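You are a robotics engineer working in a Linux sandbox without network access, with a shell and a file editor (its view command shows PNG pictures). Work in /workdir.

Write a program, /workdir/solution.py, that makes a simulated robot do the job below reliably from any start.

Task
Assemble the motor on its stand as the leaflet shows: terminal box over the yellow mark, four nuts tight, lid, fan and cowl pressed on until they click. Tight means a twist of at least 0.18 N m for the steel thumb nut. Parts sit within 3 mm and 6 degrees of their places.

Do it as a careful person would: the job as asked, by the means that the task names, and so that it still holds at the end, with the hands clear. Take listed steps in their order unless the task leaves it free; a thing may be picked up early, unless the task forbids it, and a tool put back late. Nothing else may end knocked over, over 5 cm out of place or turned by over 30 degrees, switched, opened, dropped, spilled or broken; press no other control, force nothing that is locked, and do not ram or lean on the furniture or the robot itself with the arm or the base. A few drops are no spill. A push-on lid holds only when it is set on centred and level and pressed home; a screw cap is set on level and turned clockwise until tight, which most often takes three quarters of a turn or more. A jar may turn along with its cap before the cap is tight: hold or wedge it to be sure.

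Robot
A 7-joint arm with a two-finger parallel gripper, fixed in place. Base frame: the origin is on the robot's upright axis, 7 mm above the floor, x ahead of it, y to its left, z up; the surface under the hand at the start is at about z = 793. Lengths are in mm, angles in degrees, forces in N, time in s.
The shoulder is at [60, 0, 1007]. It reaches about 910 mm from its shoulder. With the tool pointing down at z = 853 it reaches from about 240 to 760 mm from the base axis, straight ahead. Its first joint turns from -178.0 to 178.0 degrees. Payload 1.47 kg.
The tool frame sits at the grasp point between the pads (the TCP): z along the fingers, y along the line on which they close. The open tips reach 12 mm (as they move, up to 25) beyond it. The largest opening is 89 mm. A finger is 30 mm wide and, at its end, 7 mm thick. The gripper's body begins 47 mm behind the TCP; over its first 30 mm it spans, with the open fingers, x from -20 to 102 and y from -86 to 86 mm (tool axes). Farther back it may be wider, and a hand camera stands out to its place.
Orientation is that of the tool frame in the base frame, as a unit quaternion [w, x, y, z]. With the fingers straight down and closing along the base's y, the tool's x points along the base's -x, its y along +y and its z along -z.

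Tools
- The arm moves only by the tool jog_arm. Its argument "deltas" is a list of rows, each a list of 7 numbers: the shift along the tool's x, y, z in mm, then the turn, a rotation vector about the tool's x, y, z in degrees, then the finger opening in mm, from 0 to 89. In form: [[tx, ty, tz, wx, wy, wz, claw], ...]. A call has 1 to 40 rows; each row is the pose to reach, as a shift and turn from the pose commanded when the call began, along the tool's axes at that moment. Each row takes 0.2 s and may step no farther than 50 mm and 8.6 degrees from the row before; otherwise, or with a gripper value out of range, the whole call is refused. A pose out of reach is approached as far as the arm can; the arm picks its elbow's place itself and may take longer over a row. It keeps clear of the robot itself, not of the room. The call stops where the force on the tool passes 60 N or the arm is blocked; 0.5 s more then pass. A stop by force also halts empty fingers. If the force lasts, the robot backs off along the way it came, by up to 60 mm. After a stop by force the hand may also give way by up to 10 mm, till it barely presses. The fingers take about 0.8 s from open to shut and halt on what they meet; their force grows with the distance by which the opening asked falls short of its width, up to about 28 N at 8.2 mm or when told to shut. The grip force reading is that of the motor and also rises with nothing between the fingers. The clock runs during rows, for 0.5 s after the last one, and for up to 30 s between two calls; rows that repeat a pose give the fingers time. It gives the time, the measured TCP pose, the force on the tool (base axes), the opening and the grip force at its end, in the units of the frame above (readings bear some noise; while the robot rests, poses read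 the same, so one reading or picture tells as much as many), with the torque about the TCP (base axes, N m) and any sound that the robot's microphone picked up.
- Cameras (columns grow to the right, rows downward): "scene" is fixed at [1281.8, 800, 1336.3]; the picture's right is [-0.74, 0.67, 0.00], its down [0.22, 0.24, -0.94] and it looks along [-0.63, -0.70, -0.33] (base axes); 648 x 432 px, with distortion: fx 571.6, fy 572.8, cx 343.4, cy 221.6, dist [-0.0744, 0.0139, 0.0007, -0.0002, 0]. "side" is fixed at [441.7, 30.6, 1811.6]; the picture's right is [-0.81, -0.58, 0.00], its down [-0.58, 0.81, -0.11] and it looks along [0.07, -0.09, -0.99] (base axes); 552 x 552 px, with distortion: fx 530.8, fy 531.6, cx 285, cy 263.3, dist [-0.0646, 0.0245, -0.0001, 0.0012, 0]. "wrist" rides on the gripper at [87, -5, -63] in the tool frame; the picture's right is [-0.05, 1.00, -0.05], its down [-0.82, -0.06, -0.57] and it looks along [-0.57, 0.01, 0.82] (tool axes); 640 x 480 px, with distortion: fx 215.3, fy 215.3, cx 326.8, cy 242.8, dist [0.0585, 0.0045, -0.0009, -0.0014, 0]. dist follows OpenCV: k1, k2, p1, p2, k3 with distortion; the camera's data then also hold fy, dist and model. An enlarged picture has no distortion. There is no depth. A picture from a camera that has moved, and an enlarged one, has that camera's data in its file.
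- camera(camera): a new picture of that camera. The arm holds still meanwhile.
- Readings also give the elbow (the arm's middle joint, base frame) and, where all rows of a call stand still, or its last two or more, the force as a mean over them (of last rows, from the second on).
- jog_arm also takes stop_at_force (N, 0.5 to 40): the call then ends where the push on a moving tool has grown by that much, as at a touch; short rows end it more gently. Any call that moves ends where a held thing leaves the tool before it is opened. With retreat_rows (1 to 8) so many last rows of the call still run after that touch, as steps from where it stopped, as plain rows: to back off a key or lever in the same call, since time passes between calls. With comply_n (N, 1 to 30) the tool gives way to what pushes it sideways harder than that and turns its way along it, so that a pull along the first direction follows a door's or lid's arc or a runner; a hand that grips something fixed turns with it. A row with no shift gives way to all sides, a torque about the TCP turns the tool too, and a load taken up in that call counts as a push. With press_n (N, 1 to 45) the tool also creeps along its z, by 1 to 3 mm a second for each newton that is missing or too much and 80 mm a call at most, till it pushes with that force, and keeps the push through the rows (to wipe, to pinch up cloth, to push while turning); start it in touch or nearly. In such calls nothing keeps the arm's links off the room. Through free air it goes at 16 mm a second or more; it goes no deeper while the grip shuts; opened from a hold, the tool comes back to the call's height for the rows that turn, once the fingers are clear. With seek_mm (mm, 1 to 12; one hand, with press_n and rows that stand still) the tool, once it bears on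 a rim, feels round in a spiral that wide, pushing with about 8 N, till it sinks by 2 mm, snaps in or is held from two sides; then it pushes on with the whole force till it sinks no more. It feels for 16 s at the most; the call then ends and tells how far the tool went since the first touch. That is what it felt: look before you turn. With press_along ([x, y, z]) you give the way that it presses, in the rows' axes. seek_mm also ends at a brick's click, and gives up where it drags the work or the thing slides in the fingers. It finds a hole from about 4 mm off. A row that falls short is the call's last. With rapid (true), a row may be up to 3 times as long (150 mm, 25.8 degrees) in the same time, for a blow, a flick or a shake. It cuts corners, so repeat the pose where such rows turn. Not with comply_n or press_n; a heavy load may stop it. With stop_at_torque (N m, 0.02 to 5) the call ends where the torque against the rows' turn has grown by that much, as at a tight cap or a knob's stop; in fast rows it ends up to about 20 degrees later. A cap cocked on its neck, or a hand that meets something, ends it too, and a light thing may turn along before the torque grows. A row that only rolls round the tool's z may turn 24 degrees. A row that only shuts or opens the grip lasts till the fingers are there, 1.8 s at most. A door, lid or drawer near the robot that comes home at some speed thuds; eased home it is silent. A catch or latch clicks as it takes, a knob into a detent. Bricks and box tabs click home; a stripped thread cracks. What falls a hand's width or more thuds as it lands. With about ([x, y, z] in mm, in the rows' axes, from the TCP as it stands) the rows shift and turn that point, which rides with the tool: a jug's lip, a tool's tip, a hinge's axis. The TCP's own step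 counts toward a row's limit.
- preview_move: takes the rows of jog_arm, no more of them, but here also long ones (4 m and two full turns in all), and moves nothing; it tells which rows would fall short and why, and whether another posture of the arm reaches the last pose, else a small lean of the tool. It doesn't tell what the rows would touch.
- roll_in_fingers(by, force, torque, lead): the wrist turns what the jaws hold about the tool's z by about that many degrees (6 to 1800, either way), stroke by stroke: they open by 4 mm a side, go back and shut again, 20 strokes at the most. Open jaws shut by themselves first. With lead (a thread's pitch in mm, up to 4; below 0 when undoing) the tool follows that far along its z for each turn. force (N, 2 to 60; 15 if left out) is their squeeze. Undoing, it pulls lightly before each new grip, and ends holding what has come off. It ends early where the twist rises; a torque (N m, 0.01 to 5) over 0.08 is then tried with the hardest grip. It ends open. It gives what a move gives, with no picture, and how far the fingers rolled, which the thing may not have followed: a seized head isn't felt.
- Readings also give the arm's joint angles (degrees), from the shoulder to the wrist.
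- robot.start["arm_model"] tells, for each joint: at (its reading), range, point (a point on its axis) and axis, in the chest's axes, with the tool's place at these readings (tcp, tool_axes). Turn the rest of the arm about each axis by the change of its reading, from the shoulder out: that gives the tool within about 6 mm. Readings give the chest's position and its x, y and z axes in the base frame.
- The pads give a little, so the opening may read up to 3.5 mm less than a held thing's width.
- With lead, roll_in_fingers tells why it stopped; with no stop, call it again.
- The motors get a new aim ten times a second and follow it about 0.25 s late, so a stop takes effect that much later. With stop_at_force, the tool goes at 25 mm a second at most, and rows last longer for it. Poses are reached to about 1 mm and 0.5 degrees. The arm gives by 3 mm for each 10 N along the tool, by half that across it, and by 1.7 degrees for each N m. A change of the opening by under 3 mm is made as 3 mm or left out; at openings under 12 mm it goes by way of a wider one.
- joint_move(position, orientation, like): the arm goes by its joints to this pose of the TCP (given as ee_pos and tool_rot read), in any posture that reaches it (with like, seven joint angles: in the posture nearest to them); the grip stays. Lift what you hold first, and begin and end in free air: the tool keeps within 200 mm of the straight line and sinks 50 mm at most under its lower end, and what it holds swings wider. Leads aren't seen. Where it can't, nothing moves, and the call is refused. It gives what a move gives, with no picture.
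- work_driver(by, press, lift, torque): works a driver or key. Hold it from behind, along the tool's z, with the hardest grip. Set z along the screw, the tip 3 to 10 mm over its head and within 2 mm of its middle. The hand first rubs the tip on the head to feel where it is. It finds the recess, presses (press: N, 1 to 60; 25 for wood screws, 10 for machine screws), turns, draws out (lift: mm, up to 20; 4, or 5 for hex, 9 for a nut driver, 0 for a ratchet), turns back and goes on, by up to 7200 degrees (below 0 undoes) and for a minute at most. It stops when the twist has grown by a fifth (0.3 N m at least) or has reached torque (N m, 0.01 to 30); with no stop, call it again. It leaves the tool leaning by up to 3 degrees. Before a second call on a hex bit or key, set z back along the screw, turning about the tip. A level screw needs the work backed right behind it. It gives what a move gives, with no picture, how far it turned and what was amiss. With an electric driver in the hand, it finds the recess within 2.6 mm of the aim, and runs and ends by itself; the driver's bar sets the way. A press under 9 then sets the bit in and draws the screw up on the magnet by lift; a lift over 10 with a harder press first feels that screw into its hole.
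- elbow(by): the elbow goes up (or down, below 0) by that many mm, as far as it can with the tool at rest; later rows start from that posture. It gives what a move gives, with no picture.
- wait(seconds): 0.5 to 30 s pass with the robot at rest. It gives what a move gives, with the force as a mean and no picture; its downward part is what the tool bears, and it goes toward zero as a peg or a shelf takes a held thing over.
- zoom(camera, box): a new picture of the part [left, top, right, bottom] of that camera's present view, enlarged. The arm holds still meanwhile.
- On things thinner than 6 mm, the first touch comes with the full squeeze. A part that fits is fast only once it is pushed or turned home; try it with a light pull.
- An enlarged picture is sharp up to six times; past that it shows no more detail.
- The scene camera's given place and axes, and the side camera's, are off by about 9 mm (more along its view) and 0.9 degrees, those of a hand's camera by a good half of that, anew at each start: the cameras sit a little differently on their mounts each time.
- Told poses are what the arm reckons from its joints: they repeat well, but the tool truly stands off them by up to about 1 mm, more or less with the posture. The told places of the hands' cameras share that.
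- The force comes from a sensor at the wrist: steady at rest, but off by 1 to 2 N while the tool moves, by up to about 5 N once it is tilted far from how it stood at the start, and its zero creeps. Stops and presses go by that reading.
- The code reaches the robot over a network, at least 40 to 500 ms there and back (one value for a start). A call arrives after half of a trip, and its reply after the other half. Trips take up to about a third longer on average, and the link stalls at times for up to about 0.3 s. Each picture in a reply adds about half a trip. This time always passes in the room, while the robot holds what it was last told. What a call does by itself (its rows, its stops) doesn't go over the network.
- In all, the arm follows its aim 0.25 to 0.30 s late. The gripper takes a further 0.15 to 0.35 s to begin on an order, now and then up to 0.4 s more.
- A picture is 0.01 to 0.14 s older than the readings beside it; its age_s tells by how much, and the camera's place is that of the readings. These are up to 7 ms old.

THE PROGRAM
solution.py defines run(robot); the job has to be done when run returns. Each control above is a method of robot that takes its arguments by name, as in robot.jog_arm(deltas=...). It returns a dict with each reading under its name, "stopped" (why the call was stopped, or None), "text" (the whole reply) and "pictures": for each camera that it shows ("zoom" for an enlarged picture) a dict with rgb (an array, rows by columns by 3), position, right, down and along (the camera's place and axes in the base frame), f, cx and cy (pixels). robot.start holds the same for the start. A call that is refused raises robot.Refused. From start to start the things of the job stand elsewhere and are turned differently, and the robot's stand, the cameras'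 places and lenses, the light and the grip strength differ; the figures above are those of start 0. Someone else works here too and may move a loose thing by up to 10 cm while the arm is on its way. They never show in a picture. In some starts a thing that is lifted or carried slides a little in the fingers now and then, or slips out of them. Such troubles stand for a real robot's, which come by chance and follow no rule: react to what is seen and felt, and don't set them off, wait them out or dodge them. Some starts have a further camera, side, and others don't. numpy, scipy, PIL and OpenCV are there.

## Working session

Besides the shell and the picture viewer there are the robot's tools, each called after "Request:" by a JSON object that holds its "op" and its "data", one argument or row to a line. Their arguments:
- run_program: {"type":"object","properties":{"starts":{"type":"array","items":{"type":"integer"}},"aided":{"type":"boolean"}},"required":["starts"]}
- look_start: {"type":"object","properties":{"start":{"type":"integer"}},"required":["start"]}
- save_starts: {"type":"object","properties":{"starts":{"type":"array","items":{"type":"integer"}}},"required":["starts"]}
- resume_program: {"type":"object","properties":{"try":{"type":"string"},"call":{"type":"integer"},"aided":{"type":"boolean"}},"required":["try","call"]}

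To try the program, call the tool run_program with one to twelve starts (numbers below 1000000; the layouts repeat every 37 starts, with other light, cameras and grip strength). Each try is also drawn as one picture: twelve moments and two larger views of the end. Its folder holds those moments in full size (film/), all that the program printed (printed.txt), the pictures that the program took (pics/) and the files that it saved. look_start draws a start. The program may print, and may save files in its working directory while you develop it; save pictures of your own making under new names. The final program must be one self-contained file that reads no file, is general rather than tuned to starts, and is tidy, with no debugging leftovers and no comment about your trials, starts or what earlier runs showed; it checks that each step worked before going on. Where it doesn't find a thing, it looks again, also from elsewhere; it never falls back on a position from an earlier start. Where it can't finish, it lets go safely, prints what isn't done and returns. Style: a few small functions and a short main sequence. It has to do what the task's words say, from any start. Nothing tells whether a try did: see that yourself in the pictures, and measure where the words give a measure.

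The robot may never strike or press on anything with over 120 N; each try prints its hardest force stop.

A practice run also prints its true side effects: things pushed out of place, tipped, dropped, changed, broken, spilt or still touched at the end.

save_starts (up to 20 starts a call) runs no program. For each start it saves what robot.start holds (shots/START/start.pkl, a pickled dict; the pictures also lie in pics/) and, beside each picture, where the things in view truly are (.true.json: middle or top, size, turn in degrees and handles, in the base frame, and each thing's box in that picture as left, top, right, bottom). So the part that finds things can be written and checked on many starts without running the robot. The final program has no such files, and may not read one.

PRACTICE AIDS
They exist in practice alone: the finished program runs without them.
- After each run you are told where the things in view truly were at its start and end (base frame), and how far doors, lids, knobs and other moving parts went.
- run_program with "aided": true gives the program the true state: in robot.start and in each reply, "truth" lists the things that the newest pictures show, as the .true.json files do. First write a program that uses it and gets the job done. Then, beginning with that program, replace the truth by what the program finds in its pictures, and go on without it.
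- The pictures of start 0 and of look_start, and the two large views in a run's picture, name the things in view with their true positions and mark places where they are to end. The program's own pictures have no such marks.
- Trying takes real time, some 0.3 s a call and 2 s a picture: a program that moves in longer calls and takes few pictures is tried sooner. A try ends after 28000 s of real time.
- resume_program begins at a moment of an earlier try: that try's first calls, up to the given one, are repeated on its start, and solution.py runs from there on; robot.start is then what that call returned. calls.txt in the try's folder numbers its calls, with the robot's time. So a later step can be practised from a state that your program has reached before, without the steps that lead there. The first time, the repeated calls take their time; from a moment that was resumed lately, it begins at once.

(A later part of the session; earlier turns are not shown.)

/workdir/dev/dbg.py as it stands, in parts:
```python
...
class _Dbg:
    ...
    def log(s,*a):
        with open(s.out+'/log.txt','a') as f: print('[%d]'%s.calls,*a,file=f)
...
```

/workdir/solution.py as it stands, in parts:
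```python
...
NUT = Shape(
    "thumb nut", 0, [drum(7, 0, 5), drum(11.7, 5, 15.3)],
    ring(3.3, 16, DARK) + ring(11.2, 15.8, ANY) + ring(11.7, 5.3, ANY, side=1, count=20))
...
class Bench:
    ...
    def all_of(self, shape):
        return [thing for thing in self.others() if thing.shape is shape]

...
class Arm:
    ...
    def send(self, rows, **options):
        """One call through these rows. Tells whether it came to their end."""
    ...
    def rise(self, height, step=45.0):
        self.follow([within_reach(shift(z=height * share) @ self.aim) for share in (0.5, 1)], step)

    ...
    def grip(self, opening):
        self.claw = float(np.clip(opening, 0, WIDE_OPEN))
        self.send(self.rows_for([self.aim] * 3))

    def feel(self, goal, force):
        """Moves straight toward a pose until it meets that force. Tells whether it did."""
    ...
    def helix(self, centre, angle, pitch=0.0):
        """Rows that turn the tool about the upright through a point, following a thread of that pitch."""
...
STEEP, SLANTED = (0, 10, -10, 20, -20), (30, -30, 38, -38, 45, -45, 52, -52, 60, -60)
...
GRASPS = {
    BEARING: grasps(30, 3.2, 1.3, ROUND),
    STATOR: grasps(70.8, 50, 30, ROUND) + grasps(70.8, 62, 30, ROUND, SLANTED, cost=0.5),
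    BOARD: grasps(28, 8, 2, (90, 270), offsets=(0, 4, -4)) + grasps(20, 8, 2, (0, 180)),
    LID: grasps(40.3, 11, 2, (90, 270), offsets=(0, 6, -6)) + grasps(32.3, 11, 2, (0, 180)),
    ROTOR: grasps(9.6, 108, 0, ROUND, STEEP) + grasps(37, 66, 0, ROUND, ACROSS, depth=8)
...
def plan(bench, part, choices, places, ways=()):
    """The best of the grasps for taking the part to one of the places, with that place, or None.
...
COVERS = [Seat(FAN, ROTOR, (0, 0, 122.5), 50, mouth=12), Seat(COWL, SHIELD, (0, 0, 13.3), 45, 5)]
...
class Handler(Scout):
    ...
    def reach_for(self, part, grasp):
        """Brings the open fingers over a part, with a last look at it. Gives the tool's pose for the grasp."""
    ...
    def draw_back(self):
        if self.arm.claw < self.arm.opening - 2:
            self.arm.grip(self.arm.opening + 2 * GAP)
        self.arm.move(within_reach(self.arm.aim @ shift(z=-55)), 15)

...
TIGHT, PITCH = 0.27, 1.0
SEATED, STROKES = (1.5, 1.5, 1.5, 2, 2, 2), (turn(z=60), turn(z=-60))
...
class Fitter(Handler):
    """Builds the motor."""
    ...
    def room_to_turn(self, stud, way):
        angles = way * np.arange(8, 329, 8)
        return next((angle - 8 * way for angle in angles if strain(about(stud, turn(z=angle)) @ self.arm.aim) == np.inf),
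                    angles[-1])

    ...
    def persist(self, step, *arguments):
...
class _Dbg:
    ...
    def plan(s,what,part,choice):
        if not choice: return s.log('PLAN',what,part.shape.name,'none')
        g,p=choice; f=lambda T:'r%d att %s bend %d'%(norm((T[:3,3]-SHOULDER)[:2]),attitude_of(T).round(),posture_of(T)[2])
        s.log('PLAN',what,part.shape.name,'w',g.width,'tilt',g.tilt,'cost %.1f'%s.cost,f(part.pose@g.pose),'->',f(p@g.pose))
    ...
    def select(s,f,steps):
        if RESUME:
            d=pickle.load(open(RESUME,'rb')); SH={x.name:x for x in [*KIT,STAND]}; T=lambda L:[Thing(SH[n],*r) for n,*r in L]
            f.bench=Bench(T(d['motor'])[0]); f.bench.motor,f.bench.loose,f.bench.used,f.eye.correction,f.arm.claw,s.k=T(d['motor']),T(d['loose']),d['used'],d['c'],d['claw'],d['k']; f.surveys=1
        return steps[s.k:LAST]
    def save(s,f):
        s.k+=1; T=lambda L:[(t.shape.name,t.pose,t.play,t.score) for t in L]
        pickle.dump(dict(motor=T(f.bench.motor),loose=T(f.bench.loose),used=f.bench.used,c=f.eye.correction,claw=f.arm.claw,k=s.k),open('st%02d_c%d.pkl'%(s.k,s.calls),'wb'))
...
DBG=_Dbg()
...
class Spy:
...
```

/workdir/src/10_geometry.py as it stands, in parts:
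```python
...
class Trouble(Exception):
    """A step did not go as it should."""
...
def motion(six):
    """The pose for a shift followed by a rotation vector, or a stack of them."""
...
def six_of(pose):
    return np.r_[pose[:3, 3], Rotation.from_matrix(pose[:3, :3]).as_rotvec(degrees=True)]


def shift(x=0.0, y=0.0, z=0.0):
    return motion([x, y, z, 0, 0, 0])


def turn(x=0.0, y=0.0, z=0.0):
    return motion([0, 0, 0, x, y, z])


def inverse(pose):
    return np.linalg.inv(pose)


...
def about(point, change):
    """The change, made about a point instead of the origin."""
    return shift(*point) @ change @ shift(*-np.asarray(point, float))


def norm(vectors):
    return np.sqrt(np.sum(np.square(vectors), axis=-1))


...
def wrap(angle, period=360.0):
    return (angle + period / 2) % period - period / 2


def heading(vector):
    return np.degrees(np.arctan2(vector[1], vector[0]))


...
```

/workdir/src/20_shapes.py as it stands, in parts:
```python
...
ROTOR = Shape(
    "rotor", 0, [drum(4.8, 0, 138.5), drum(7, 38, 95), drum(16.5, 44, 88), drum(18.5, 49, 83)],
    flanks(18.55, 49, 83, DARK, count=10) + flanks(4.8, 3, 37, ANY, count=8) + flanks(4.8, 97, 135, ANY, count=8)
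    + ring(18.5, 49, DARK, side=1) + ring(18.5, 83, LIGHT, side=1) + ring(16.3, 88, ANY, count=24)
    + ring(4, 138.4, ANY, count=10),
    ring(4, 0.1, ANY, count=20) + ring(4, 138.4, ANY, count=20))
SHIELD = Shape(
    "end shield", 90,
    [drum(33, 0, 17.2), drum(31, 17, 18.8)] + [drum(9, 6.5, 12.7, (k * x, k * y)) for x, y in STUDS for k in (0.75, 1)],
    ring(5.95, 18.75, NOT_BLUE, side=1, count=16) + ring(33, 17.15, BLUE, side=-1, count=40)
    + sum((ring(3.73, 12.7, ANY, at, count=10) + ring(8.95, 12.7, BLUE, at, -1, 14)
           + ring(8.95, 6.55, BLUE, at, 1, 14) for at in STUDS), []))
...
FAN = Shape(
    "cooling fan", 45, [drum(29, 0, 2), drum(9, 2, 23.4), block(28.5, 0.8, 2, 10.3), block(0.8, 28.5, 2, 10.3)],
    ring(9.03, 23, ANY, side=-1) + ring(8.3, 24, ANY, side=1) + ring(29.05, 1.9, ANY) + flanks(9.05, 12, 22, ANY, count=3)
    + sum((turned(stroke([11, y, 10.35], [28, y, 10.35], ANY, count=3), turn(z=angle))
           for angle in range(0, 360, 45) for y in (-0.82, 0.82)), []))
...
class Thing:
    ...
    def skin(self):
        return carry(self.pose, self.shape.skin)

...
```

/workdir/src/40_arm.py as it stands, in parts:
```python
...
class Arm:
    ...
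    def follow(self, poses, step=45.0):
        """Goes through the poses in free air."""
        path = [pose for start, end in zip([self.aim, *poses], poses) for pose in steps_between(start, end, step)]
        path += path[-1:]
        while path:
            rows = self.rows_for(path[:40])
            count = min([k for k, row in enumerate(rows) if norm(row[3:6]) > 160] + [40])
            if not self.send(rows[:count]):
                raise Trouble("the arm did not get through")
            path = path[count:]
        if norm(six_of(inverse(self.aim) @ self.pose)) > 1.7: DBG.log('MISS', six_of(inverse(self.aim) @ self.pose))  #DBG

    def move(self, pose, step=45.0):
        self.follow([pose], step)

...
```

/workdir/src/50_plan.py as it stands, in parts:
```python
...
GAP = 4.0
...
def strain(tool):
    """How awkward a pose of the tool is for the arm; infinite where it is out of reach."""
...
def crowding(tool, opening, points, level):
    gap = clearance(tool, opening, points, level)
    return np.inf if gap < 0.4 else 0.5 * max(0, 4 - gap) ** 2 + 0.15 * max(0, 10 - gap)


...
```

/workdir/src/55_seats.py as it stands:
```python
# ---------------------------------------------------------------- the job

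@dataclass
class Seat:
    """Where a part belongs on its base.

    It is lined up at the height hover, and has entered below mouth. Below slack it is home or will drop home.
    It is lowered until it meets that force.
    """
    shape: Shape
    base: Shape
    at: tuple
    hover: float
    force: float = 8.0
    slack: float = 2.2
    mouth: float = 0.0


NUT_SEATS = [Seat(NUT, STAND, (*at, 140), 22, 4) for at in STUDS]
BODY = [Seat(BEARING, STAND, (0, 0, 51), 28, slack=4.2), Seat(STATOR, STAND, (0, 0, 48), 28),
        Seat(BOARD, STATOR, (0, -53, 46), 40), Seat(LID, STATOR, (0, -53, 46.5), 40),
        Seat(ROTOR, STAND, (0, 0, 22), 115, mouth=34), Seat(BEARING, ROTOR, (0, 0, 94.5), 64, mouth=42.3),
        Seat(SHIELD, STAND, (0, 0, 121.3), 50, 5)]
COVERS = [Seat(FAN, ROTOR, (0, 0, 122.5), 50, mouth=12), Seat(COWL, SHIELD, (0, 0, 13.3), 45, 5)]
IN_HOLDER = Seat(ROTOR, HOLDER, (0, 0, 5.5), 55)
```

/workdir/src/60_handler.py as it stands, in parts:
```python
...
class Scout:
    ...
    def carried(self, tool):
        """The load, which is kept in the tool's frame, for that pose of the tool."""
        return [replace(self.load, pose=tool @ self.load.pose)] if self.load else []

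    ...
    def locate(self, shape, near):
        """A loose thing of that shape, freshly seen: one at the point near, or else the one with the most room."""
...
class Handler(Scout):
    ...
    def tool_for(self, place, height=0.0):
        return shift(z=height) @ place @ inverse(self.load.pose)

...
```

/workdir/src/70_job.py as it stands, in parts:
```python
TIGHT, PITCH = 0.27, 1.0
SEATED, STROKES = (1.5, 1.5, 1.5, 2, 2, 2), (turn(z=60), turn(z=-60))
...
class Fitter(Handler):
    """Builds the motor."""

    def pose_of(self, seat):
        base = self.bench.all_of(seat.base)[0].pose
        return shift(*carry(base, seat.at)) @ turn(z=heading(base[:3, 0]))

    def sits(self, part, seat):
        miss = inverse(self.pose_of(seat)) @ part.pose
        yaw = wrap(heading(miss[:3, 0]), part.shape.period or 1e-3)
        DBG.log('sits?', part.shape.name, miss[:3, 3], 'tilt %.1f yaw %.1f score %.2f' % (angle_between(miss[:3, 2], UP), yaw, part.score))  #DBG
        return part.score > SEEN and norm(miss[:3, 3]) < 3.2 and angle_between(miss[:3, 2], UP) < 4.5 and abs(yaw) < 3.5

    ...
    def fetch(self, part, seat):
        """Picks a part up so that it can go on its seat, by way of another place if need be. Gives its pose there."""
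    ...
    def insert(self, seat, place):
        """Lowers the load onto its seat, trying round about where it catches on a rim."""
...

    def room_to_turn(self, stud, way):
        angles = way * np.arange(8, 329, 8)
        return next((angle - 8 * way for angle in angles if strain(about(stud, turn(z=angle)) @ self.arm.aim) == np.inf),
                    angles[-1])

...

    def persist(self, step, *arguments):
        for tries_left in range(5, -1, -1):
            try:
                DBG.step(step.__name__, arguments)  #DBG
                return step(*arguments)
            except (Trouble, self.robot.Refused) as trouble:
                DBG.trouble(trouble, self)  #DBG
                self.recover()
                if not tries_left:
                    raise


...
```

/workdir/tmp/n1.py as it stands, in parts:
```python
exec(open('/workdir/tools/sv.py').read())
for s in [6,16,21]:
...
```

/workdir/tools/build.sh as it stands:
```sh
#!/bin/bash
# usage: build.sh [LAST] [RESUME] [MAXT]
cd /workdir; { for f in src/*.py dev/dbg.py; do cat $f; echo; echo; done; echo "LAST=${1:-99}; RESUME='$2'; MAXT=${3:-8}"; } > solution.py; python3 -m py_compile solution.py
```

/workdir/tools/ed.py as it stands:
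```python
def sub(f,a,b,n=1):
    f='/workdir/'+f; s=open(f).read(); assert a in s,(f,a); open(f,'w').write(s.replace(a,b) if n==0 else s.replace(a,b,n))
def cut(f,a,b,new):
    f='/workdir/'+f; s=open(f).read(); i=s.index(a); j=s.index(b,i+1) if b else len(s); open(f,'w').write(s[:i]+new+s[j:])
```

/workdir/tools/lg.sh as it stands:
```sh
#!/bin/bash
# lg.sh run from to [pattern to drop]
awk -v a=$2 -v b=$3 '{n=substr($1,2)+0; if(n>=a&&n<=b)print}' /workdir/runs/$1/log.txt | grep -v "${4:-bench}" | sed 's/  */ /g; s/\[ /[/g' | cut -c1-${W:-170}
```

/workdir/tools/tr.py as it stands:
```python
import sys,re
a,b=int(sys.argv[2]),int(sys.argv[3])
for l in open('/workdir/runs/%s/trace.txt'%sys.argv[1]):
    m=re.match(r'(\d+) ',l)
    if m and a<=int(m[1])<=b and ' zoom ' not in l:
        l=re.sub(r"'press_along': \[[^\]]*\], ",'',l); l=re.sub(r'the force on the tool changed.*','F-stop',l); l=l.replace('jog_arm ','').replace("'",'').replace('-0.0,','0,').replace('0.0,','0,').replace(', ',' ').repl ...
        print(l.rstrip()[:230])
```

View /workdir/runs/030_start26/film.png

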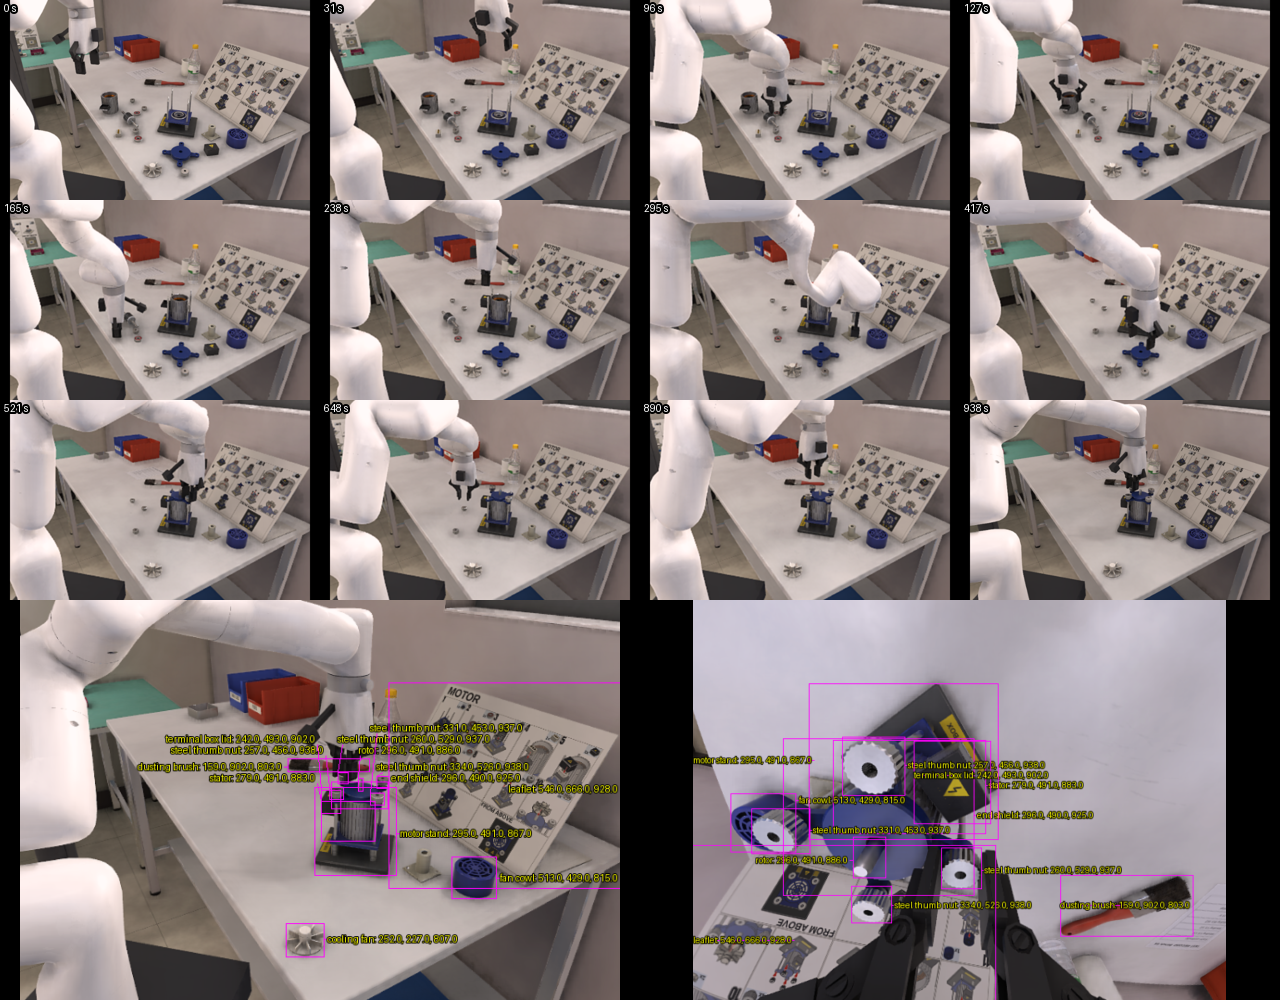

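```bash
cd /workdir && python3 tools/tr.py 030_start26 171 216 | cut -c1-170; sed -n 385,389p runs/030_start26/calls.txt; cat runs/030_start26/printed.txt | tail
```

```text
171 {n: 5 d: [0 0 -55.0 0 0 0 31.6]} -> 834.8 [258.2 454.9 1018.7] F [0.1 -0.3 -0.4] [0.06 0.06 0.04] o 31.6 0.1 [52 4 15 104 -1 72 126] {}
172 {n: 28 d: [32.6 -49.9 7.1 -0.1 0 -156.9 31.7]} -> 841.2 [317.7 452.5 1011.5] F [-0.2 0.2 -0.1] [-0.01 0.01 0.04] o 31.6 0.0 [41 9 21 99 -3 72 -35] {}
173 {n: 8 d: [-2.3 13.0 0 0 0 -34.9 31.7]} -> 843.4 [331.2 452.4 1011.2] F [-0.42 0.01 0.0] [-0.02 -0.02 0.05] o 31.6 0.1 [38 10 24 98 -4 72 -70] {}
175 {n: 2 d: [-0.5 0.1 0 0 0 0 31.7]} -> 844.8 [331.1 452.4 1011.2] F [-0.4 0.1 0.0] [0 -0.03 0.05] o 31.6 0.1 [38 10 24 98 -4 72 -70] {}
176 {force: 7 n: 25 d: [0 0 48.0 0 0 0 31.7]} -> 850.4 [331.5 451.8 962.5] F [-0.5 -0.2 0.2] [0.06 -0.05 0.04] o 31.6 0.1 [37 12 24 104 -5 65 -70] {}
177 {n: 3 d: [0 0 0 0 0 0 0.0]} -> 852.0 [331.4 451.8 963.6] F [-0.66 -0.26 0.15] [0.05 -0.08 0.04] o 24.0 24.1 [37 12 24 104 -5 65 -70] {}
178 {n: 1 d: [0 0 0 0 0 2.5 0.0]} -> 852.9 [331.4 451.8 963.6] F [-0.3 0.1 0.0] [-0.02 -0.03 0.07] o 24.0 24.5 [38 12 23 104 -5 65 -68] {}
179 {n: 1 d: [0 0 0 0 0 2.5 0.0]} -> 853.7 [331.3 451.8 963.6] F [-0.3 0.2 0.1] [-0.04 -0.04 0.06] o 24.0 23.6 [38 12 23 104 -5 65 -65] {}
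180 {n: 1 d: [0 0 0 0 0 2.5 0.0]} -> 854.5 [331.3 451.7 963.6] F [-0.4 -0.3 0.1] [0.04 -0.04 0.05] o 24.0 23.8 [38 12 23 104 -5 65 -63] {}
181 {torque: 0.08 n: 10 d: [0 0 0.6 0 0 208.0 0.0]} -> 857.5 [331.0 453.1 962.9] F [-3.0 1.0 2.1] [-0.02 -0.04 0.06] o 24.0 23.4 [53 11 7 104 -1 65 143] {}
182 {n: 3 d: [0 0 0 0 0 0 32.0]} -> 859.2 [331.7 452.4 962.8] F [-0.81 0.32 0.22] [0.01 -0.02 0.04] o 32.0 0.0 [52 11 7 104 -1 65 143] {}
183 {n: 14 d: [0 0 0 0 0 -304.0 32.0]} -> 862.6 [331.2 452.1 962.6] F [-0.5 -0.1 -0.6] [0.03 -0.04 0.04] o 32.0 0.0 [30 13 32 104 -7 65 -157] {}
184 {n: 3 d: [0 0 0 0 0 0 0.0]} -> 864.4 [331.1 452.5 962.3] F [-0.92 1.1 -0.29] [-0.01 -0.01 0.06] o 23.6 23.7 [30 13 32 104 -7 65 -157] {}
185 {torque: 0.08 n: 14 d: [0 0 0.8 0 0 304.0 0.0]} -> 867.4 [330.7 452.3 961.6] F [-1.3 0.2 -0.4] [-0.03 -0.03 -0.03] o 23.6 23.9 [47 12 13 104 -3 65 62] {stopped in row
186 {n: 1 d: [0 0 0 0 0 2.5 0.0]} -> 868.2 [330.7 452.3 961.6] F [-0.7 -0.1 -0.3] [0.03 -0.06 0.17] o 23.6 24.0 [47 12 13 104 -3 65 64] {}
187 {n: 1 d: [0 0 0 0 0 2.5 0.0]} -> 869.0 [330.7 452.3 961.6] F [-0.5 0.4 0.2] [-0.05 -0.05 0.17] o 23.6 23.7 [47 12 13 104 -3 65 66] {}
188 {n: 1 d: [0 0 0 0 0 2.5 0.0]} -> 869.9 [330.8 452.3 961.6] F [-0.2 0.5 0.0] [-0.06 -0.02 0.17] o 23.6 23.8 [47 12 13 104 -3 65 69] {}
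189 {n: 1 d: [0 0 0 0 0 2.5 0.0]} -> 870.7 [330.8 452.3 961.6] F [-0.2 0.2 -0.1] [-0.02 -0.02 0.17] o 23.6 23.3 [47 12 13 104 -2 65 71] {}
190 {n: 1 d: [0 0 0 0 0 2.5 0.0]} -> 871.5 [330.8 452.3 961.6] F [-0.2 0.1 0.1] [0 -0.03 0.18] o 23.6 24.0 [48 12 12 104 -2 65 73] {}
191 {n: 1 d: [0 0 0 0 0 2.5 0.0]} -> 872.4 [330.8 452.3 961.6] F [0.2 -0.3 -0.1] [0.05 0.04 0.21] o 23.6 23.7 [48 11 12 104 -2 65 76] {}
192 {n: 1 d: [0 0 0 0 0 2.5 0.0]} -> 873.2 [330.8 452.3 961.6] F [-0.5 -0.3 0.1] [0.06 -0.04 0.19] o 23.6 23.9 [48 11 12 104 -2 65 78] {}
193 {n: 1 d: [0 0 0 0 0 2.5 0.0]} -> 874.0 [330.8 452.3 961.6] F [-0.5 0.2 -0.1] [-0.01 -0.05 0.21] o 23.6 23.6 [48 11 12 104 -2 65 80] {}
194 {n: 1 d: [0 0 0 0 0 2.5 0.0]} -> 874.8 [330.8 452.3 961.6] F [-0.3 -0.1 0.0] [0.04 -0.02 0.25] o 23.6 23.8 [48 11 12 104 -2 65 83] {}
195 {n: 1 d: [0 0 0 0 0 2.5 0.0]} -> 875.6 [330.8 452.3 961.6] F [-0.6 -0.1 0.5] [0.02 -0.07 0.25] o 23.6 24.3 [48 11 12 104 -2 65 86] {}
196 {n: 1 d: [0 0 0 0 0 2.5 0.0]} -> 876.5 [330.8 452.3 961.6] F [0.2 -0.1 0.1] [0.02 0.04 0.25] o 23.6 23.6 [48 11 11 104 -2 65 88] {}
197 {n: 1 d: [0 0 0 0 0 2.5 0.0]} -> 877.3 [330.8 452.3 961.6] F [0.3 0.4 -0.4] [-0.04 0.02 0.29] o 23.6 24.4 [49 11 11 104 -2 65 90] {}
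198 {n: 1 d: [0 0 0 0 0 2.5 0.0]} -> 878.1 [330.8 452.3 961.6] F [-0.1 0.6 -0.3] [-0.09 -0.01 0.27] o 23.6 24.0 [49 11 11 104 -2 65 93] {}
199 {n: 3 d: [0 0 0 0 0 0 31.6]} -> 879.8 [330.8 452.3 961.6] F [-0.35 0.22 -0.08] [-0.01 -0.03 0.04] o 31.6 0.2 [49 11 11 104 -2 65 94] {}
200 {n: 5 d: [0 0 -55.0 0 0 0 31.6]} -> 881.4 [330.9 452.4 1016.8] F [-0.4 0 0.3] [0.01 -0.04 0.04] o 31.6 0.0 [49 10 11 97 -2 73 93] {}
201 {n: 26 d: [-97.4 -24.5 5.9 -0.2 0.2 -159.5 31.7]} -> 887.5 [262.8 525.9 1010.9] F [0 0.1 -0.6] [-0.02 0.03 0.04] o 31.6 0.1 [43 20 31 88 -10 76 -51] {}
202 {n: 3 d: [4.0 -0.4 0 0 0 -6.4 31.7]} -> 888.7 [259.9 529.2 1011.1] F [-0.4 0.27 0.21] [-0.05 -0.04 0.04] o 31.6 0.1 [43 20 32 87 -11 76 -57] {}
204 {n: 2 d: [-0.5 0.2 0 0 0 0 31.7]} -> 890.0 [259.9 529.0 1011.1] F [-0.1 0.8 0.3] [-0.1 0.01 0.04] o 31.6 0.0 [43 20 32 87 -11 76 -57] {}
205 {force: 7 n: 24 d: [0 0 48.0 0 0 0 31.7]} -> 895.4 [260.2 528.5 963.3] F [-0.6 0.6 0.2] [-0.07 -0.06 0.04] o 31.6 0.0 [43 21 32 94 -12 69 -56] {}
206 {n: 3 d: [0 0 0 0 0 0 0.0]} -> 897.0 [260.4 528.7 963.3] F [0.02 0.98 0.07] [-0.04 0 0.04] o 24.0 24.4 [43 21 32 94 -12 69 -56] {}
207 {n: 1 d: [0 0 0 0 0 2.5 0.0]} -> 897.9 [260.4 528.7 963.2] F [-0.3 0.3 -0.2] [-0.01 -0.07 0.08] o 24.0 23.8 [43 21 31 94 -12 68 -54] {}
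208 {n: 1 d: [0 0 0 0 0 2.5 0.0]} -> 898.7 [260.4 528.7 963.2] F [0 0.4 0.0] [-0.06 0 0.09] o 24.0 23.8 [43 21 31 94 -12 68 -51] {}
209 {n: 1 d: [0 0 0 0 0 2.5 0.0]} -> 899.5 [260.4 528.7 963.2] F [0.2 0.4 0.1] [-0.06 0.03 0.08] o 24.0 23.7 [44 21 31 94 -11 68 -49] {}
210 {torque: 0.08 n: 9 d: [0 0 0.6 0 0 200 0.0]} -> 902.8 [260.1 529.0 962.8] F [0.1 0.2 0.6] [-0.01 0.07 -0.03] o 24.0 23.8 [59 19 12 94 -4 68 94] {stopped in row 8: the
211 {n: 1 d: [0 0 0 0 0 2.5 0.0]} -> 903.6 [260.1 529.0 962.8] F [-0.3 0 -0.2] [0 -0.02 0.11] o 24.0 23.4 [59 19 12 94 -4 68 96] {}
212 {n: 1 d: [0 0 0 0 0 2.5 0.0]} -> 904.4 [260.1 529.0 962.8] F [-0.4 0.1 0.0] [-0.01 -0.04 0.13] o 24.0 24.1 [59 19 12 94 -4 68 98] {}
213 {n: 1 d: [0 0 0 0 0 2.5 0.0]} -> 905.3 [260.1 529.0 962.8] F [-0.4 0.5 0.3] [-0.05 -0.03 0.1] o 24.0 24.2 [60 19 11 94 -4 68 101] {}
214 {n: 1 d: [0 0 0 0 0 2.5 0.0]} -> 906.1 [260.1 529.0 962.8] F [-0.1 0.6 0.3] [-0.07 0 0.12] o 24.0 23.6 [60 19 11 94 -4 68 104] {}
215 {n: 1 d: [0 0 0 0 0 2.5 0.0]} -> 906.9 [260.1 529.1 962.5] F [-0.3 -0.2 -0.3] [0.04 -0.02 0.11] o 24.0 24.0 [60 19 11 94 -4 68 106] {}
216 {n: 1 d: [0 0 0 0 0 2.5 0.0]} -> 907.7 [260.1 529.1 962.5] F [-0.3 0 0.1] [0.02 -0.02 0.17] o 24.0 23.4 [60 19 10 94 -4 68 108] {}
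385 831.7 s jog_arm
386 833.1 s jog_arm
387 834.8 s jog_arm
388 841.2 s jog_arm
389 843.4 s jog_arm
TROUBLE step 13 call 252: a nut does not get tight <tighten_nuts <genexpr> tighten>
steps 13 sim 937 real 1176
```

```bash
cd /workdir && cat > dev/exp2.py <<'EOF'
def run(robot):
    robot=Spy(robot); f=Fitter(robot); DBG.select(f,[]); a=f.arm
    for rnd,goal in enumerate((0.12,0.28,0.28)):
        for nut in f.bench.all_of(NUT):
            choice = plan(f.bench, nut, [grasp for grasp in GRASPS[NUT] if grasp.tilt in STEEP], [nut.pose], STROKES)
            a.feel(f.reach_for(nut, choice[0]), 7); stud=nut.middle; tw=[]
            for stroke in range(4):
                a.send(a.helix(stud, f.room_to_turn(stud, 1))); zero=a.torque[2]
                a.grip(0)
                st=20 if rnd==0 else 6
                for k in range(300//st):
                    a.send(a.helix(stud,-st,PITCH)); tw.append(a.torque[2]-zero)
                    if tw[-1]>goal: break
                r=robot.wait(seconds=1); 
                a.grip(a.opening+8)
                if tw[-1]>goal: break
            print(rnd,np.array(tw),'after wait %.2f'%(r['ft_torque'][2]-zero),a.pose[2,3])
            f.draw_back()
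    DBG.save(f)
    for seat in COVERS:
        f.persist(f.install,seat); DBG.save(f)
    a.rise(80)
EOF
tools/build.sh 99 /workdir/runs/030_start26/st13_c171.pkl 2; cat dev/exp2.py >> solution.py
```

```text
(no output)
```

Request:
{"op": "resume_program", "data": {
  "try": "030_start26",
  "call": 387
}}

```text
start 26: the program ran to its end; ended at 1313 s after 300 calls; force stops 0; side effects: none; picture: runs/031_start26/film.png
truly, at the start (base frame, mm): ball bearing middle [108.0, 545.0, 799.0], turned 82.0 degrees; ball bearing middle [165.0, 368.0, 799.0], turned -6.0 degrees; stator middle [-16.0, 533.0, 835.0], turned 1.0 degrees; rotor middle [98.0, 474.0, 813.0], turned 45.0 degrees; end shield middle [327.0, 313.0, 804.0], turned -41.0 degrees; terminal board middle [86.0, 379.0, 806.0], turned 108.0 degrees; steel thumb nut middle [129.0, 587.0, 803.0], turned -64.0 degrees; steel thumb nut middle [145.0, 407.0, 803.0], turned 131.0 degrees; steel thumb nut middle [54.0, 649.0, 803.0], turned 25.0 degrees; steel thumb nut middle [350.0, 232.0, 803.0], turned 104.0 degrees; terminal box lid middle [425.0, 355.0, 808.0], turned -157.0 degrees; cooling fan middle [252.0, 227.0, 807.0], turned -16.0 degrees; fan cowl middle [513.0, 429.0, 815.0], turned -167.0 degrees; motor stand middle [295.0, 491.0, 867.0], turned -92.0 degrees
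truly, at the end (base frame, mm): stator middle [279.0, 491.0, 883.0], turned -93.0 degrees; end shield middle [296.0, 490.0, 925.0], turned -2.0 degrees; steel thumb nut middle [334.0, 526.0, 937.0], turned -157.0 degrees; steel thumb nut middle [257.0, 456.0, 937.0], turned -99.0 degrees; steel thumb nut middle [260.0, 529.0, 937.0], turned 11.0 degrees; steel thumb nut middle [331.0, 453.0, 937.0], turned 47.0 degrees; terminal box lid middle [242.0, 493.0, 902.0], turned -93.0 degrees; cooling fan middle [296.0, 491.0, 952.0], turned 12.0 degrees; fan cowl middle [513.0, 429.0, 815.0], turned -167.0 degrees; motor stand middle [295.0, 491.0, 867.0], turned -92.0 degrees; leaflet middle [546.0, 666.0, 928.0], turned -50.0 degrees
0 [ 0.02 -0.03 -0.02 -0.03  0.01  0.02  0.02  0.02  0.01  0.01 -0.01  0.01  0.02  0.01 -0.01  0.02  0.    0.02  0.03  0.02  0.05  0.16] after wait 0.05 960.9
0 [ 0.01  0.   -0.01  0.05  0.05  0.05  0.05  0.05  0.06  0.07  0.07  0.1   0.14] after wait 0.05 960.3
0 [ 0.02 -0.02 -0.02 -0.02 -0.02  0.03  0.03  0.02 -0.02  0.02  0.03  0.02  0.02  0.02  0.02 -0.02  0.16] after wait 0.03 959.5
0 [-0.03 -0.02  0.02  0.03  0.03  0.01  0.02  0.02  0.02  0.02  0.01  0.01  0.01  0.01 -0.01 -0.01  0.04  0.2 ] after wait 0.07 961.0
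1 [0.26 0.4 ] after wait 0.10 962.3
1 [0.05 0.1  0.08 0.09 0.14 0.14 0.13 0.14 0.17 0.16 0.21 0.23 0.16 0.24 0.26 0.31] after wait 0.16 962.4
1 [0.   0.01 0.01 0.03 0.06 0.1  0.2  0.06 0.11 0.14 0.2  0.26 0.34] after wait 0.22 963.0
1 [0.14 0.23 0.38] after wait 0.09 962.9
2 [0.22 0.39] after wait 0.39 963.4
2 [0.22 0.21 0.27 0.33] after wait 0.22 962.7
2 [0.27 0.37] after wait 0.02 963.1
2 [0.28 0.3 ] after wait 0.26 963.1
TROUBLE step 14 call 272: the cooling fan is not on its seat <install put_on>
TROUBLE step 14 call 300: the cooling fan is not on its seat <install put_on>
steps 14 sim 1312 real 1503
```

```bash
cd /workdir && W=200 tools/lg.sh 031_start26 248 400 'xxx' | head -60; python3 tools/tr.py 031_start26 258 270; grep -c crack runs/031_start26/trace.txt; ls runs/031_start26/fit | tail -18
```

```text
[248] MISS [1.01 1.84 0.21 -0.09 0.12 -0.38]
[249] bench leaflet 0.87 holder 0.65 cowl 0.61 fan 0.63 missing []
[249] sits? cooling fan [266.19 -31.76 -144.61] tilt 0.0 yaw -14.1 score 0.63
[249] PLAN seat on rotor cooling fan w 18 tilt 0 cost 0.3 r297 att [-0. 0. -6.] bend 38 -> r544 att [-0. -0. 8.] bend 68
[250] MISS [1.4 1.65 -0.05 -0.15 0.06 -0.37]
[251] fit013 cooling fan [252.26 226.06 794.36] yaw -16.5 tilt 0.0 score 0.53 see
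[252] MISS [1.45 1.87 -0.24 -0.15 0.06 -0.4 ]
[255] fit014 cooling fan [252.99 224.65 794.36] yaw -17.2 tilt 0.0 score 0.47 take
[255] fit015 cooling fan [252.7 224.22 794.47] yaw -17.5 tilt 1.9 score 0.47 take
[255] took cooling fan opening 17.6 off [-1.46 -0.23 0.24 0.15 -0.06 1.13]
[256] MISS [1.3 1.45 -0.84 -0.15 0.06 -0.4 ]
[258] fit016 cooling fan [296.72 492.09 989.53] yaw 12.7 tilt 0.8 score 0.59 check_load
[258] slid 0.32 [0.59 1.2 0.7 0.94 -0.46 0.12] opening 17.6
[259] fit017 rotor [295.97 491.05 816.46] yaw -92.4 tilt 0.0 score 0.04 see
[259] base moved [-0.07 -0.25 0. 0. 0. -0. ]
[261] gap 0.1 [-1. -1.4 5.5] [-0.03 -0.44]
[264] fit018 cooling fan [296.4 490.9 939.87] yaw 13.9 tilt 0.4 score 0.68 see
[264] sits? cooling fan [0.07 0.19 0.9 ] tilt 0.4 yaw 16.3 score 0.68
[268] bench leaflet 0.87 holder 0.65 cowl 0.53 fan 0.80 missing []
[272] fit019 cooling fan [296.83 490.77 939.66] yaw 13.9 tilt 0.0 score 0.74 revisit
[272] sits? cooling fan [0.18 0.63 0.7 ] tilt 0.0 yaw 16.3 score 0.74
[272] TROUBLE step 14 call 272: the cooling fan is not on its seat <install put_on> 
[273] STEP 14 install ['cooling fan'] sim 1267 real 1456
[275] bench leaflet 0.87 holder 0.65 cowl 0.54 fan 0.79 missing []
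[279] fit020 cooling fan [296.6 490.7 939.42] yaw 13.9 tilt 0.1 score 0.73 revisit
[279] sits? cooling fan [0.26 0.4 0.46] tilt 0.1 yaw 16.3 score 0.73
[279] PLAN seat on rotor cooling fan w 18 tilt 0 cost 0.6 r544 att [-0. 0. 10.] bend 68 -> r544 att [-0. -0. 8.] bend 68
[281] fit021 cooling fan [296.22 490.59 939.44] yaw 13.9 tilt 0.1 score 0.67 see
[285] fit022 cooling fan [296.29 490.6 939.44] yaw 14.2 tilt 0.1 score 0.59 take
[285] fit023 cooling fan [296.33 491.12 940.27] yaw 13.7 tilt 1.0 score 0.61 take
[285] took cooling fan opening 17.6 off [-0.8 -0.07 -0.14 -0.06 -0.13 -0.24]
[288] fit024 cooling fan [296.84 493.07 990.65] yaw 12.9 tilt 0.1 score 0.57 check_load
[288] slid 0.37 [0.53 1.14 0.7 0.57 -0.33 0.86] opening 17.6
[289] fit025 rotor [296.51 490.95 816.46] yaw -92.4 tilt 0.0 score 0.05 see
[289] base moved [0.01 0.3 0. 0. 0. -0. ]
[291] gap 0.5 [-1.1 -1.5 5.3] [0.13 0.49]
[294] fit026 cooling fan [296.31 491.22 939.62] yaw 12.1 tilt 0.4 score 0.68 see
[294] sits? cooling fan [-0.25 0.08 0.66] tilt 0.4 yaw 14.5 score 0.68
[296] bench leaflet 0.87 holder 0.65 cowl 0.53 fan 0.79 missing []
[300] fit027 cooling fan [296.51 490.97 939.72] yaw 12.1 tilt 0.4 score 0.73 revisit
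[300] sits? cooling fan [-0.01 0.3 0.76] tilt 0.4 yaw 14.4 score 0.73
[300] TROUBLE step 14 call 300: the cooling fan is not on its seat <install put_on> 
[300] END
260 {n: 2 d: [0 0 0 0 0 0 0.0]} -> 1244.2 [297.0 492.4 1027.0] F [-0.76 0.01 -0.05] [-0.03 -0.1 0.02] o 17.6 24.2 [37 15 32 90 -8 77 -4] {}
261 {force: 8.0 n: 27 d: [-0.1 -0.1 52.5 0 0 0 0.0]} -> 1250.2 [296.8 491.9 977.3] F [-1.0 -1.4 5.5] [-0.08 0.09 0.03] o 17.6 23.5 [37 16 31 97 -9 69 -4] {}
262 {n: 3 d: [0 0 0 0 0 0 25.6]} -> 1252.5 [296.8 491.7 977.4] F [-0.09 -0.01 0.51] [0 0.06 0.02] o 25.6 0.0 [37 16 31 97 -9 69 -4] {}
263 {n: 5 d: [0 0 -55.0 0 0 0 25.6]} -> 1254.1 [296.7 492.2 1029.7] F [-0.4 -0.1 -0.4] [0.02 -0.03 0.02] o 25.6 0.0 [37 15 32 90 -8 77 -4] {}
265 {n: 3 d: [0.1 0.2 -64.8 0 0 0 89.0]} -> 1256.2 [296.7 492.2 1094.3] F [-0.4 0.3 0.0] [-0.04 -0.03 0.02] o 88.8 0.0 [39 17 32 77 -9 88 -4] {}
266 joint_move {position: [296.68608639184583 492.2917479953954 1094.4617892607296] orientation: [0.0007093863495465831 0.7999124065539248 0.60011510583708 0.001224074452708226] like: [64.32248841229328 0 0 110 0 70 -9.36722098487
267 {n: 7 d: [-57.0 -6.0 -75.7 -1.1 15.2 9.4 89.0]} -> 1259.7 [274.4 439.2 1170.0] F [-0.77 -0.24 0.58] [0 -0.02 0.01] o 88.8 0.1 [62 -8 2 97 1 76 -1] {}
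269 {n: 8 d: [-18.0 -56.0 64.7 -19.8 0.1 -2.5 89.0]} -> 1262.4 [224.3 463.5 1103.1] F [-0.08 -0.27 -0.08] [0.04 -0.02 0.03] o 88.8 0.1 [65 -7 15 107 -22 71 21] {}
0
013_0_c251.jpg
014_0_c255.jpg
015_0_c255.jpg
016_0_c258.jpg
017_0_c259.jpg
018_0_c264.jpg
019_0_c272.jpg
019_1_c272.jpg
020_0_c279.jpg
020_1_c279.jpg
021_0_c281.jpg
022_0_c285.jpg
023_0_c285.jpg
024_0_c288.jpg
025_0_c289.jpg
026_0_c294.jpg
027_0_c300.jpg
027_1_c300.jpg
```

```bash
cd /workdir && cat > tmp/e.py <<'EOF'
import sys; sys.path.insert(0,'/workdir/tools')
from ed import *
sub('src/40_arm.py',"""        if norm(six_of(inverse(self.aim) @ self.pose)) > 1.7: DBG.log('MISS', six_of(inverse(self.aim) @ self.pose))  #DBG
""","""        if norm(six_of(inverse(self.aim) @ self.pose)) > 1.7 and norm(self.force) < 2.5: DBG.log('MISS', six_of(inverse(self.aim) @ self.pose))  #DBG
        if norm(self.force) < 2.5:
            self.aim = self.aim @ motion(0.3 * six_of(inverse(self.aim) @ self.pose))
""")
sub('src/55_seats.py',"Seat(FAN, ROTOR, (0, 0, 122.5), 50, mouth=12)","Seat(FAN, SHIELD, (0, 0, 23.2), 50, mouth=12)")
sub('src/70_job.py',"yaw = wrap(heading(miss[:3, 0]), part.shape.period or 1e-3)","yaw = wrap(heading(miss[:3, 0]), part.shape.period) if part.shape.period > 45 else 0")
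cut('src/70_job.py',"    def room_to_turn(","    def persist(",'''    def room_to_turn(self, tool, stud, way):
        """How far the tool can turn about a stud: anticlockwise for way 1, clockwise for -1."""
        points = self.bench.skin(*self.bench.motor)
        for angle in range(8, 329, 8):
            turned = about(stud, turn(z=way * angle)) @ tool
            if strain(turned) + crowding(turned, 32, points, self.bench.level) == np.inf:
                break
        return angle - 8

    def take_hold(self):
        self.idle_twist = self.arm.torque[2]
        self.arm.grip(0)
        if abs(self.arm.opening - 23.7) > 3:
            raise Trouble("the nut is not between the fingers")

    def screw(self, stud, angle, **options):
        """Turns the gripped nut clockwise, stroke by stroke. Tells whether it went all the way."""
        arm = self.arm
        while angle > 0:
            if self.room_to_turn(arm.aim, stud, -1) < min(angle + 24, 100):
                arm.grip(arm.opening + 2 * GAP)
                arm.send(arm.helix(stud, self.room_to_turn(arm.aim, stud, 1)))
                self.take_hold()
            stroke = min(angle, max(8, self.room_to_turn(arm.aim, stud, -1) - 16))
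            if not arm.send(arm.helix(stud, -stroke, PITCH), **options):
                return False
            angle -= stroke
        return True

    def run_nut_on(self, seat):
        """Starts a nut on its stud and runs it down to just above the shield."""
        stud = self.pose_of(seat)[:3, 3]
        place = self.fetch(self.locate(NUT, stud), seat)
        place = self.insert(seat, place @ turn(z=self.room_to_turn(self.tool_for(place, seat.hover), stud, 1) - 8))
        stud = self.carried(self.arm.aim)[0].middle
        self.arm.move(shift(z=-3.5) @ self.arm.aim)
        self.screw(stud, min(290, self.room_to_turn(self.arm.aim, stud, -1) - 24))
        threaded = shift(z=self.arm.pose[2, 3] - self.arm.aim[2, 3]) @ self.arm.aim
        self.arm.move(threaded)
        if not self.arm.feel(shift(z=6) @ threaded, 3):
            raise Trouble("the nut did not catch the thread")
        self.arm.move(threaded)
        nut, self.load = Thing(NUT, shift(z=-5) @ place), None
        self.bench.motor.append(nut)
        free = self.screw(stud, 1700, stop_at_torque=0.1)
        DBG.log('run down', free, self.arm.pose[2, 3] - threaded[2, 3], self.arm.force, self.arm.torque)  #DBG
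        self.draw_back()

    def tighten(self, nut, goal):
        """Turns a nut until it takes that twist. Gives the angle that it took."""
        choice = plan(self.bench, nut, [grasp for grasp in GRASPS[NUT] if grasp.tilt in STEEP], [nut.pose], STROKES)
        if not choice or self.arm.feel(self.reach_for(nut, choice[0]), 7):
            raise Trouble("a nut cannot be gripped")
        self.take_hold()
        angle = twist = 0
        DBG.tw = []  #DBG
        while twist < goal:
            step = 20 if twist < 0.045 and angle > 0 else 6
            self.screw(nut.middle, step)
            angle, twist = angle + step, self.arm.torque[2] - self.idle_twist
            DBG.tw.append(twist)  #DBG
            if angle > 2600:
                raise Trouble("a nut does not get tight")
        DBG.log('twists', angle, np.array(DBG.tw[-12:]), self.arm.force)  #DBG
        self.draw_back()
        return angle

    def tighten_nuts(self):
        """Goes round the nuts crosswise, first to snug them, then until none of them gives any more."""
        for goal in [SNUG] + 5 * [TIGHT]:
            if max(self.tighten(nut, goal) for nut in self.bench.all_of(NUT)) <= 18 and goal == TIGHT:
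                return
        raise Trouble("the nuts keep giving")

''')
sub('src/70_job.py',"TIGHT, PITCH = 0.27, 1.0","SNUG, TIGHT, PITCH = 0.11, 0.26, 1.0")
sub('src/70_job.py','''    """Builds the motor."""
''','''    """Builds the motor."""

    idle_twist = 0.0
''')
EOF
python3 tmp/e.py; tools/build.sh 99 /workdir/runs/031_start26/$(ls runs/031_start26 | grep st14) 2; ls runs/031_start26 | grep pkl
```

```text
st14_c246.pkl
```

Request:
{"op": "resume_program", "data": {
  "try": "031_start26",
  "call": 633
}}

```text
start 26: the program ran to its end; ended at 1374 s after 81 calls; force stops 0; side effects: none; picture: runs/032_start26/film.png
truly, at the start (base frame, mm): ball bearing middle [108.0, 545.0, 799.0], turned 82.0 degrees; ball bearing middle [165.0, 368.0, 799.0], turned -6.0 degrees; stator middle [-16.0, 533.0, 835.0], turned 1.0 degrees; rotor middle [98.0, 474.0, 813.0], turned 45.0 degrees; end shield middle [327.0, 313.0, 804.0], turned -41.0 degrees; terminal board middle [86.0, 379.0, 806.0], turned 108.0 degrees; steel thumb nut middle [129.0, 587.0, 803.0], turned -64.0 degrees; steel thumb nut middle [145.0, 407.0, 803.0], turned 131.0 degrees; steel thumb nut middle [54.0, 649.0, 803.0], turned 25.0 degrees; steel thumb nut middle [350.0, 232.0, 803.0], turned 104.0 degrees; terminal box lid middle [425.0, 355.0, 808.0], turned -157.0 degrees; cooling fan middle [252.0, 227.0, 807.0], turned -16.0 degrees; fan cowl middle [513.0, 429.0, 815.0], turned -167.0 degrees; motor stand middle [295.0, 491.0, 867.0], turned -92.0 degrees
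truly, at the end (base frame, mm): stator middle [279.0, 491.0, 883.0], turned -93.0 degrees; end shield middle [296.0, 490.0, 925.0], turned -2.0 degrees; steel thumb nut middle [334.0, 526.0, 937.0], turned -157.0 degrees; steel thumb nut middle [257.0, 456.0, 937.0], turned -99.0 degrees; steel thumb nut middle [260.0, 529.0, 937.0], turned 12.0 degrees; steel thumb nut middle [331.0, 453.0, 937.0], turned 47.0 degrees; terminal box lid middle [242.0, 493.0, 902.0], turned -93.0 degrees; cooling fan middle [296.0, 491.0, 951.0], turned -18.0 degrees; fan cowl middle [296.0, 490.0, 949.0], turned -124.0 degrees; motor stand middle [295.0, 491.0, 867.0], turned -92.0 degrees; leaflet middle [546.0, 666.0, 928.0], turned -50.0 degrees
TROUBLE step 15 call 43: the fan cowl has slipped <install put_on insert line_up check_load>
steps 16 sim 1373 real 825
```

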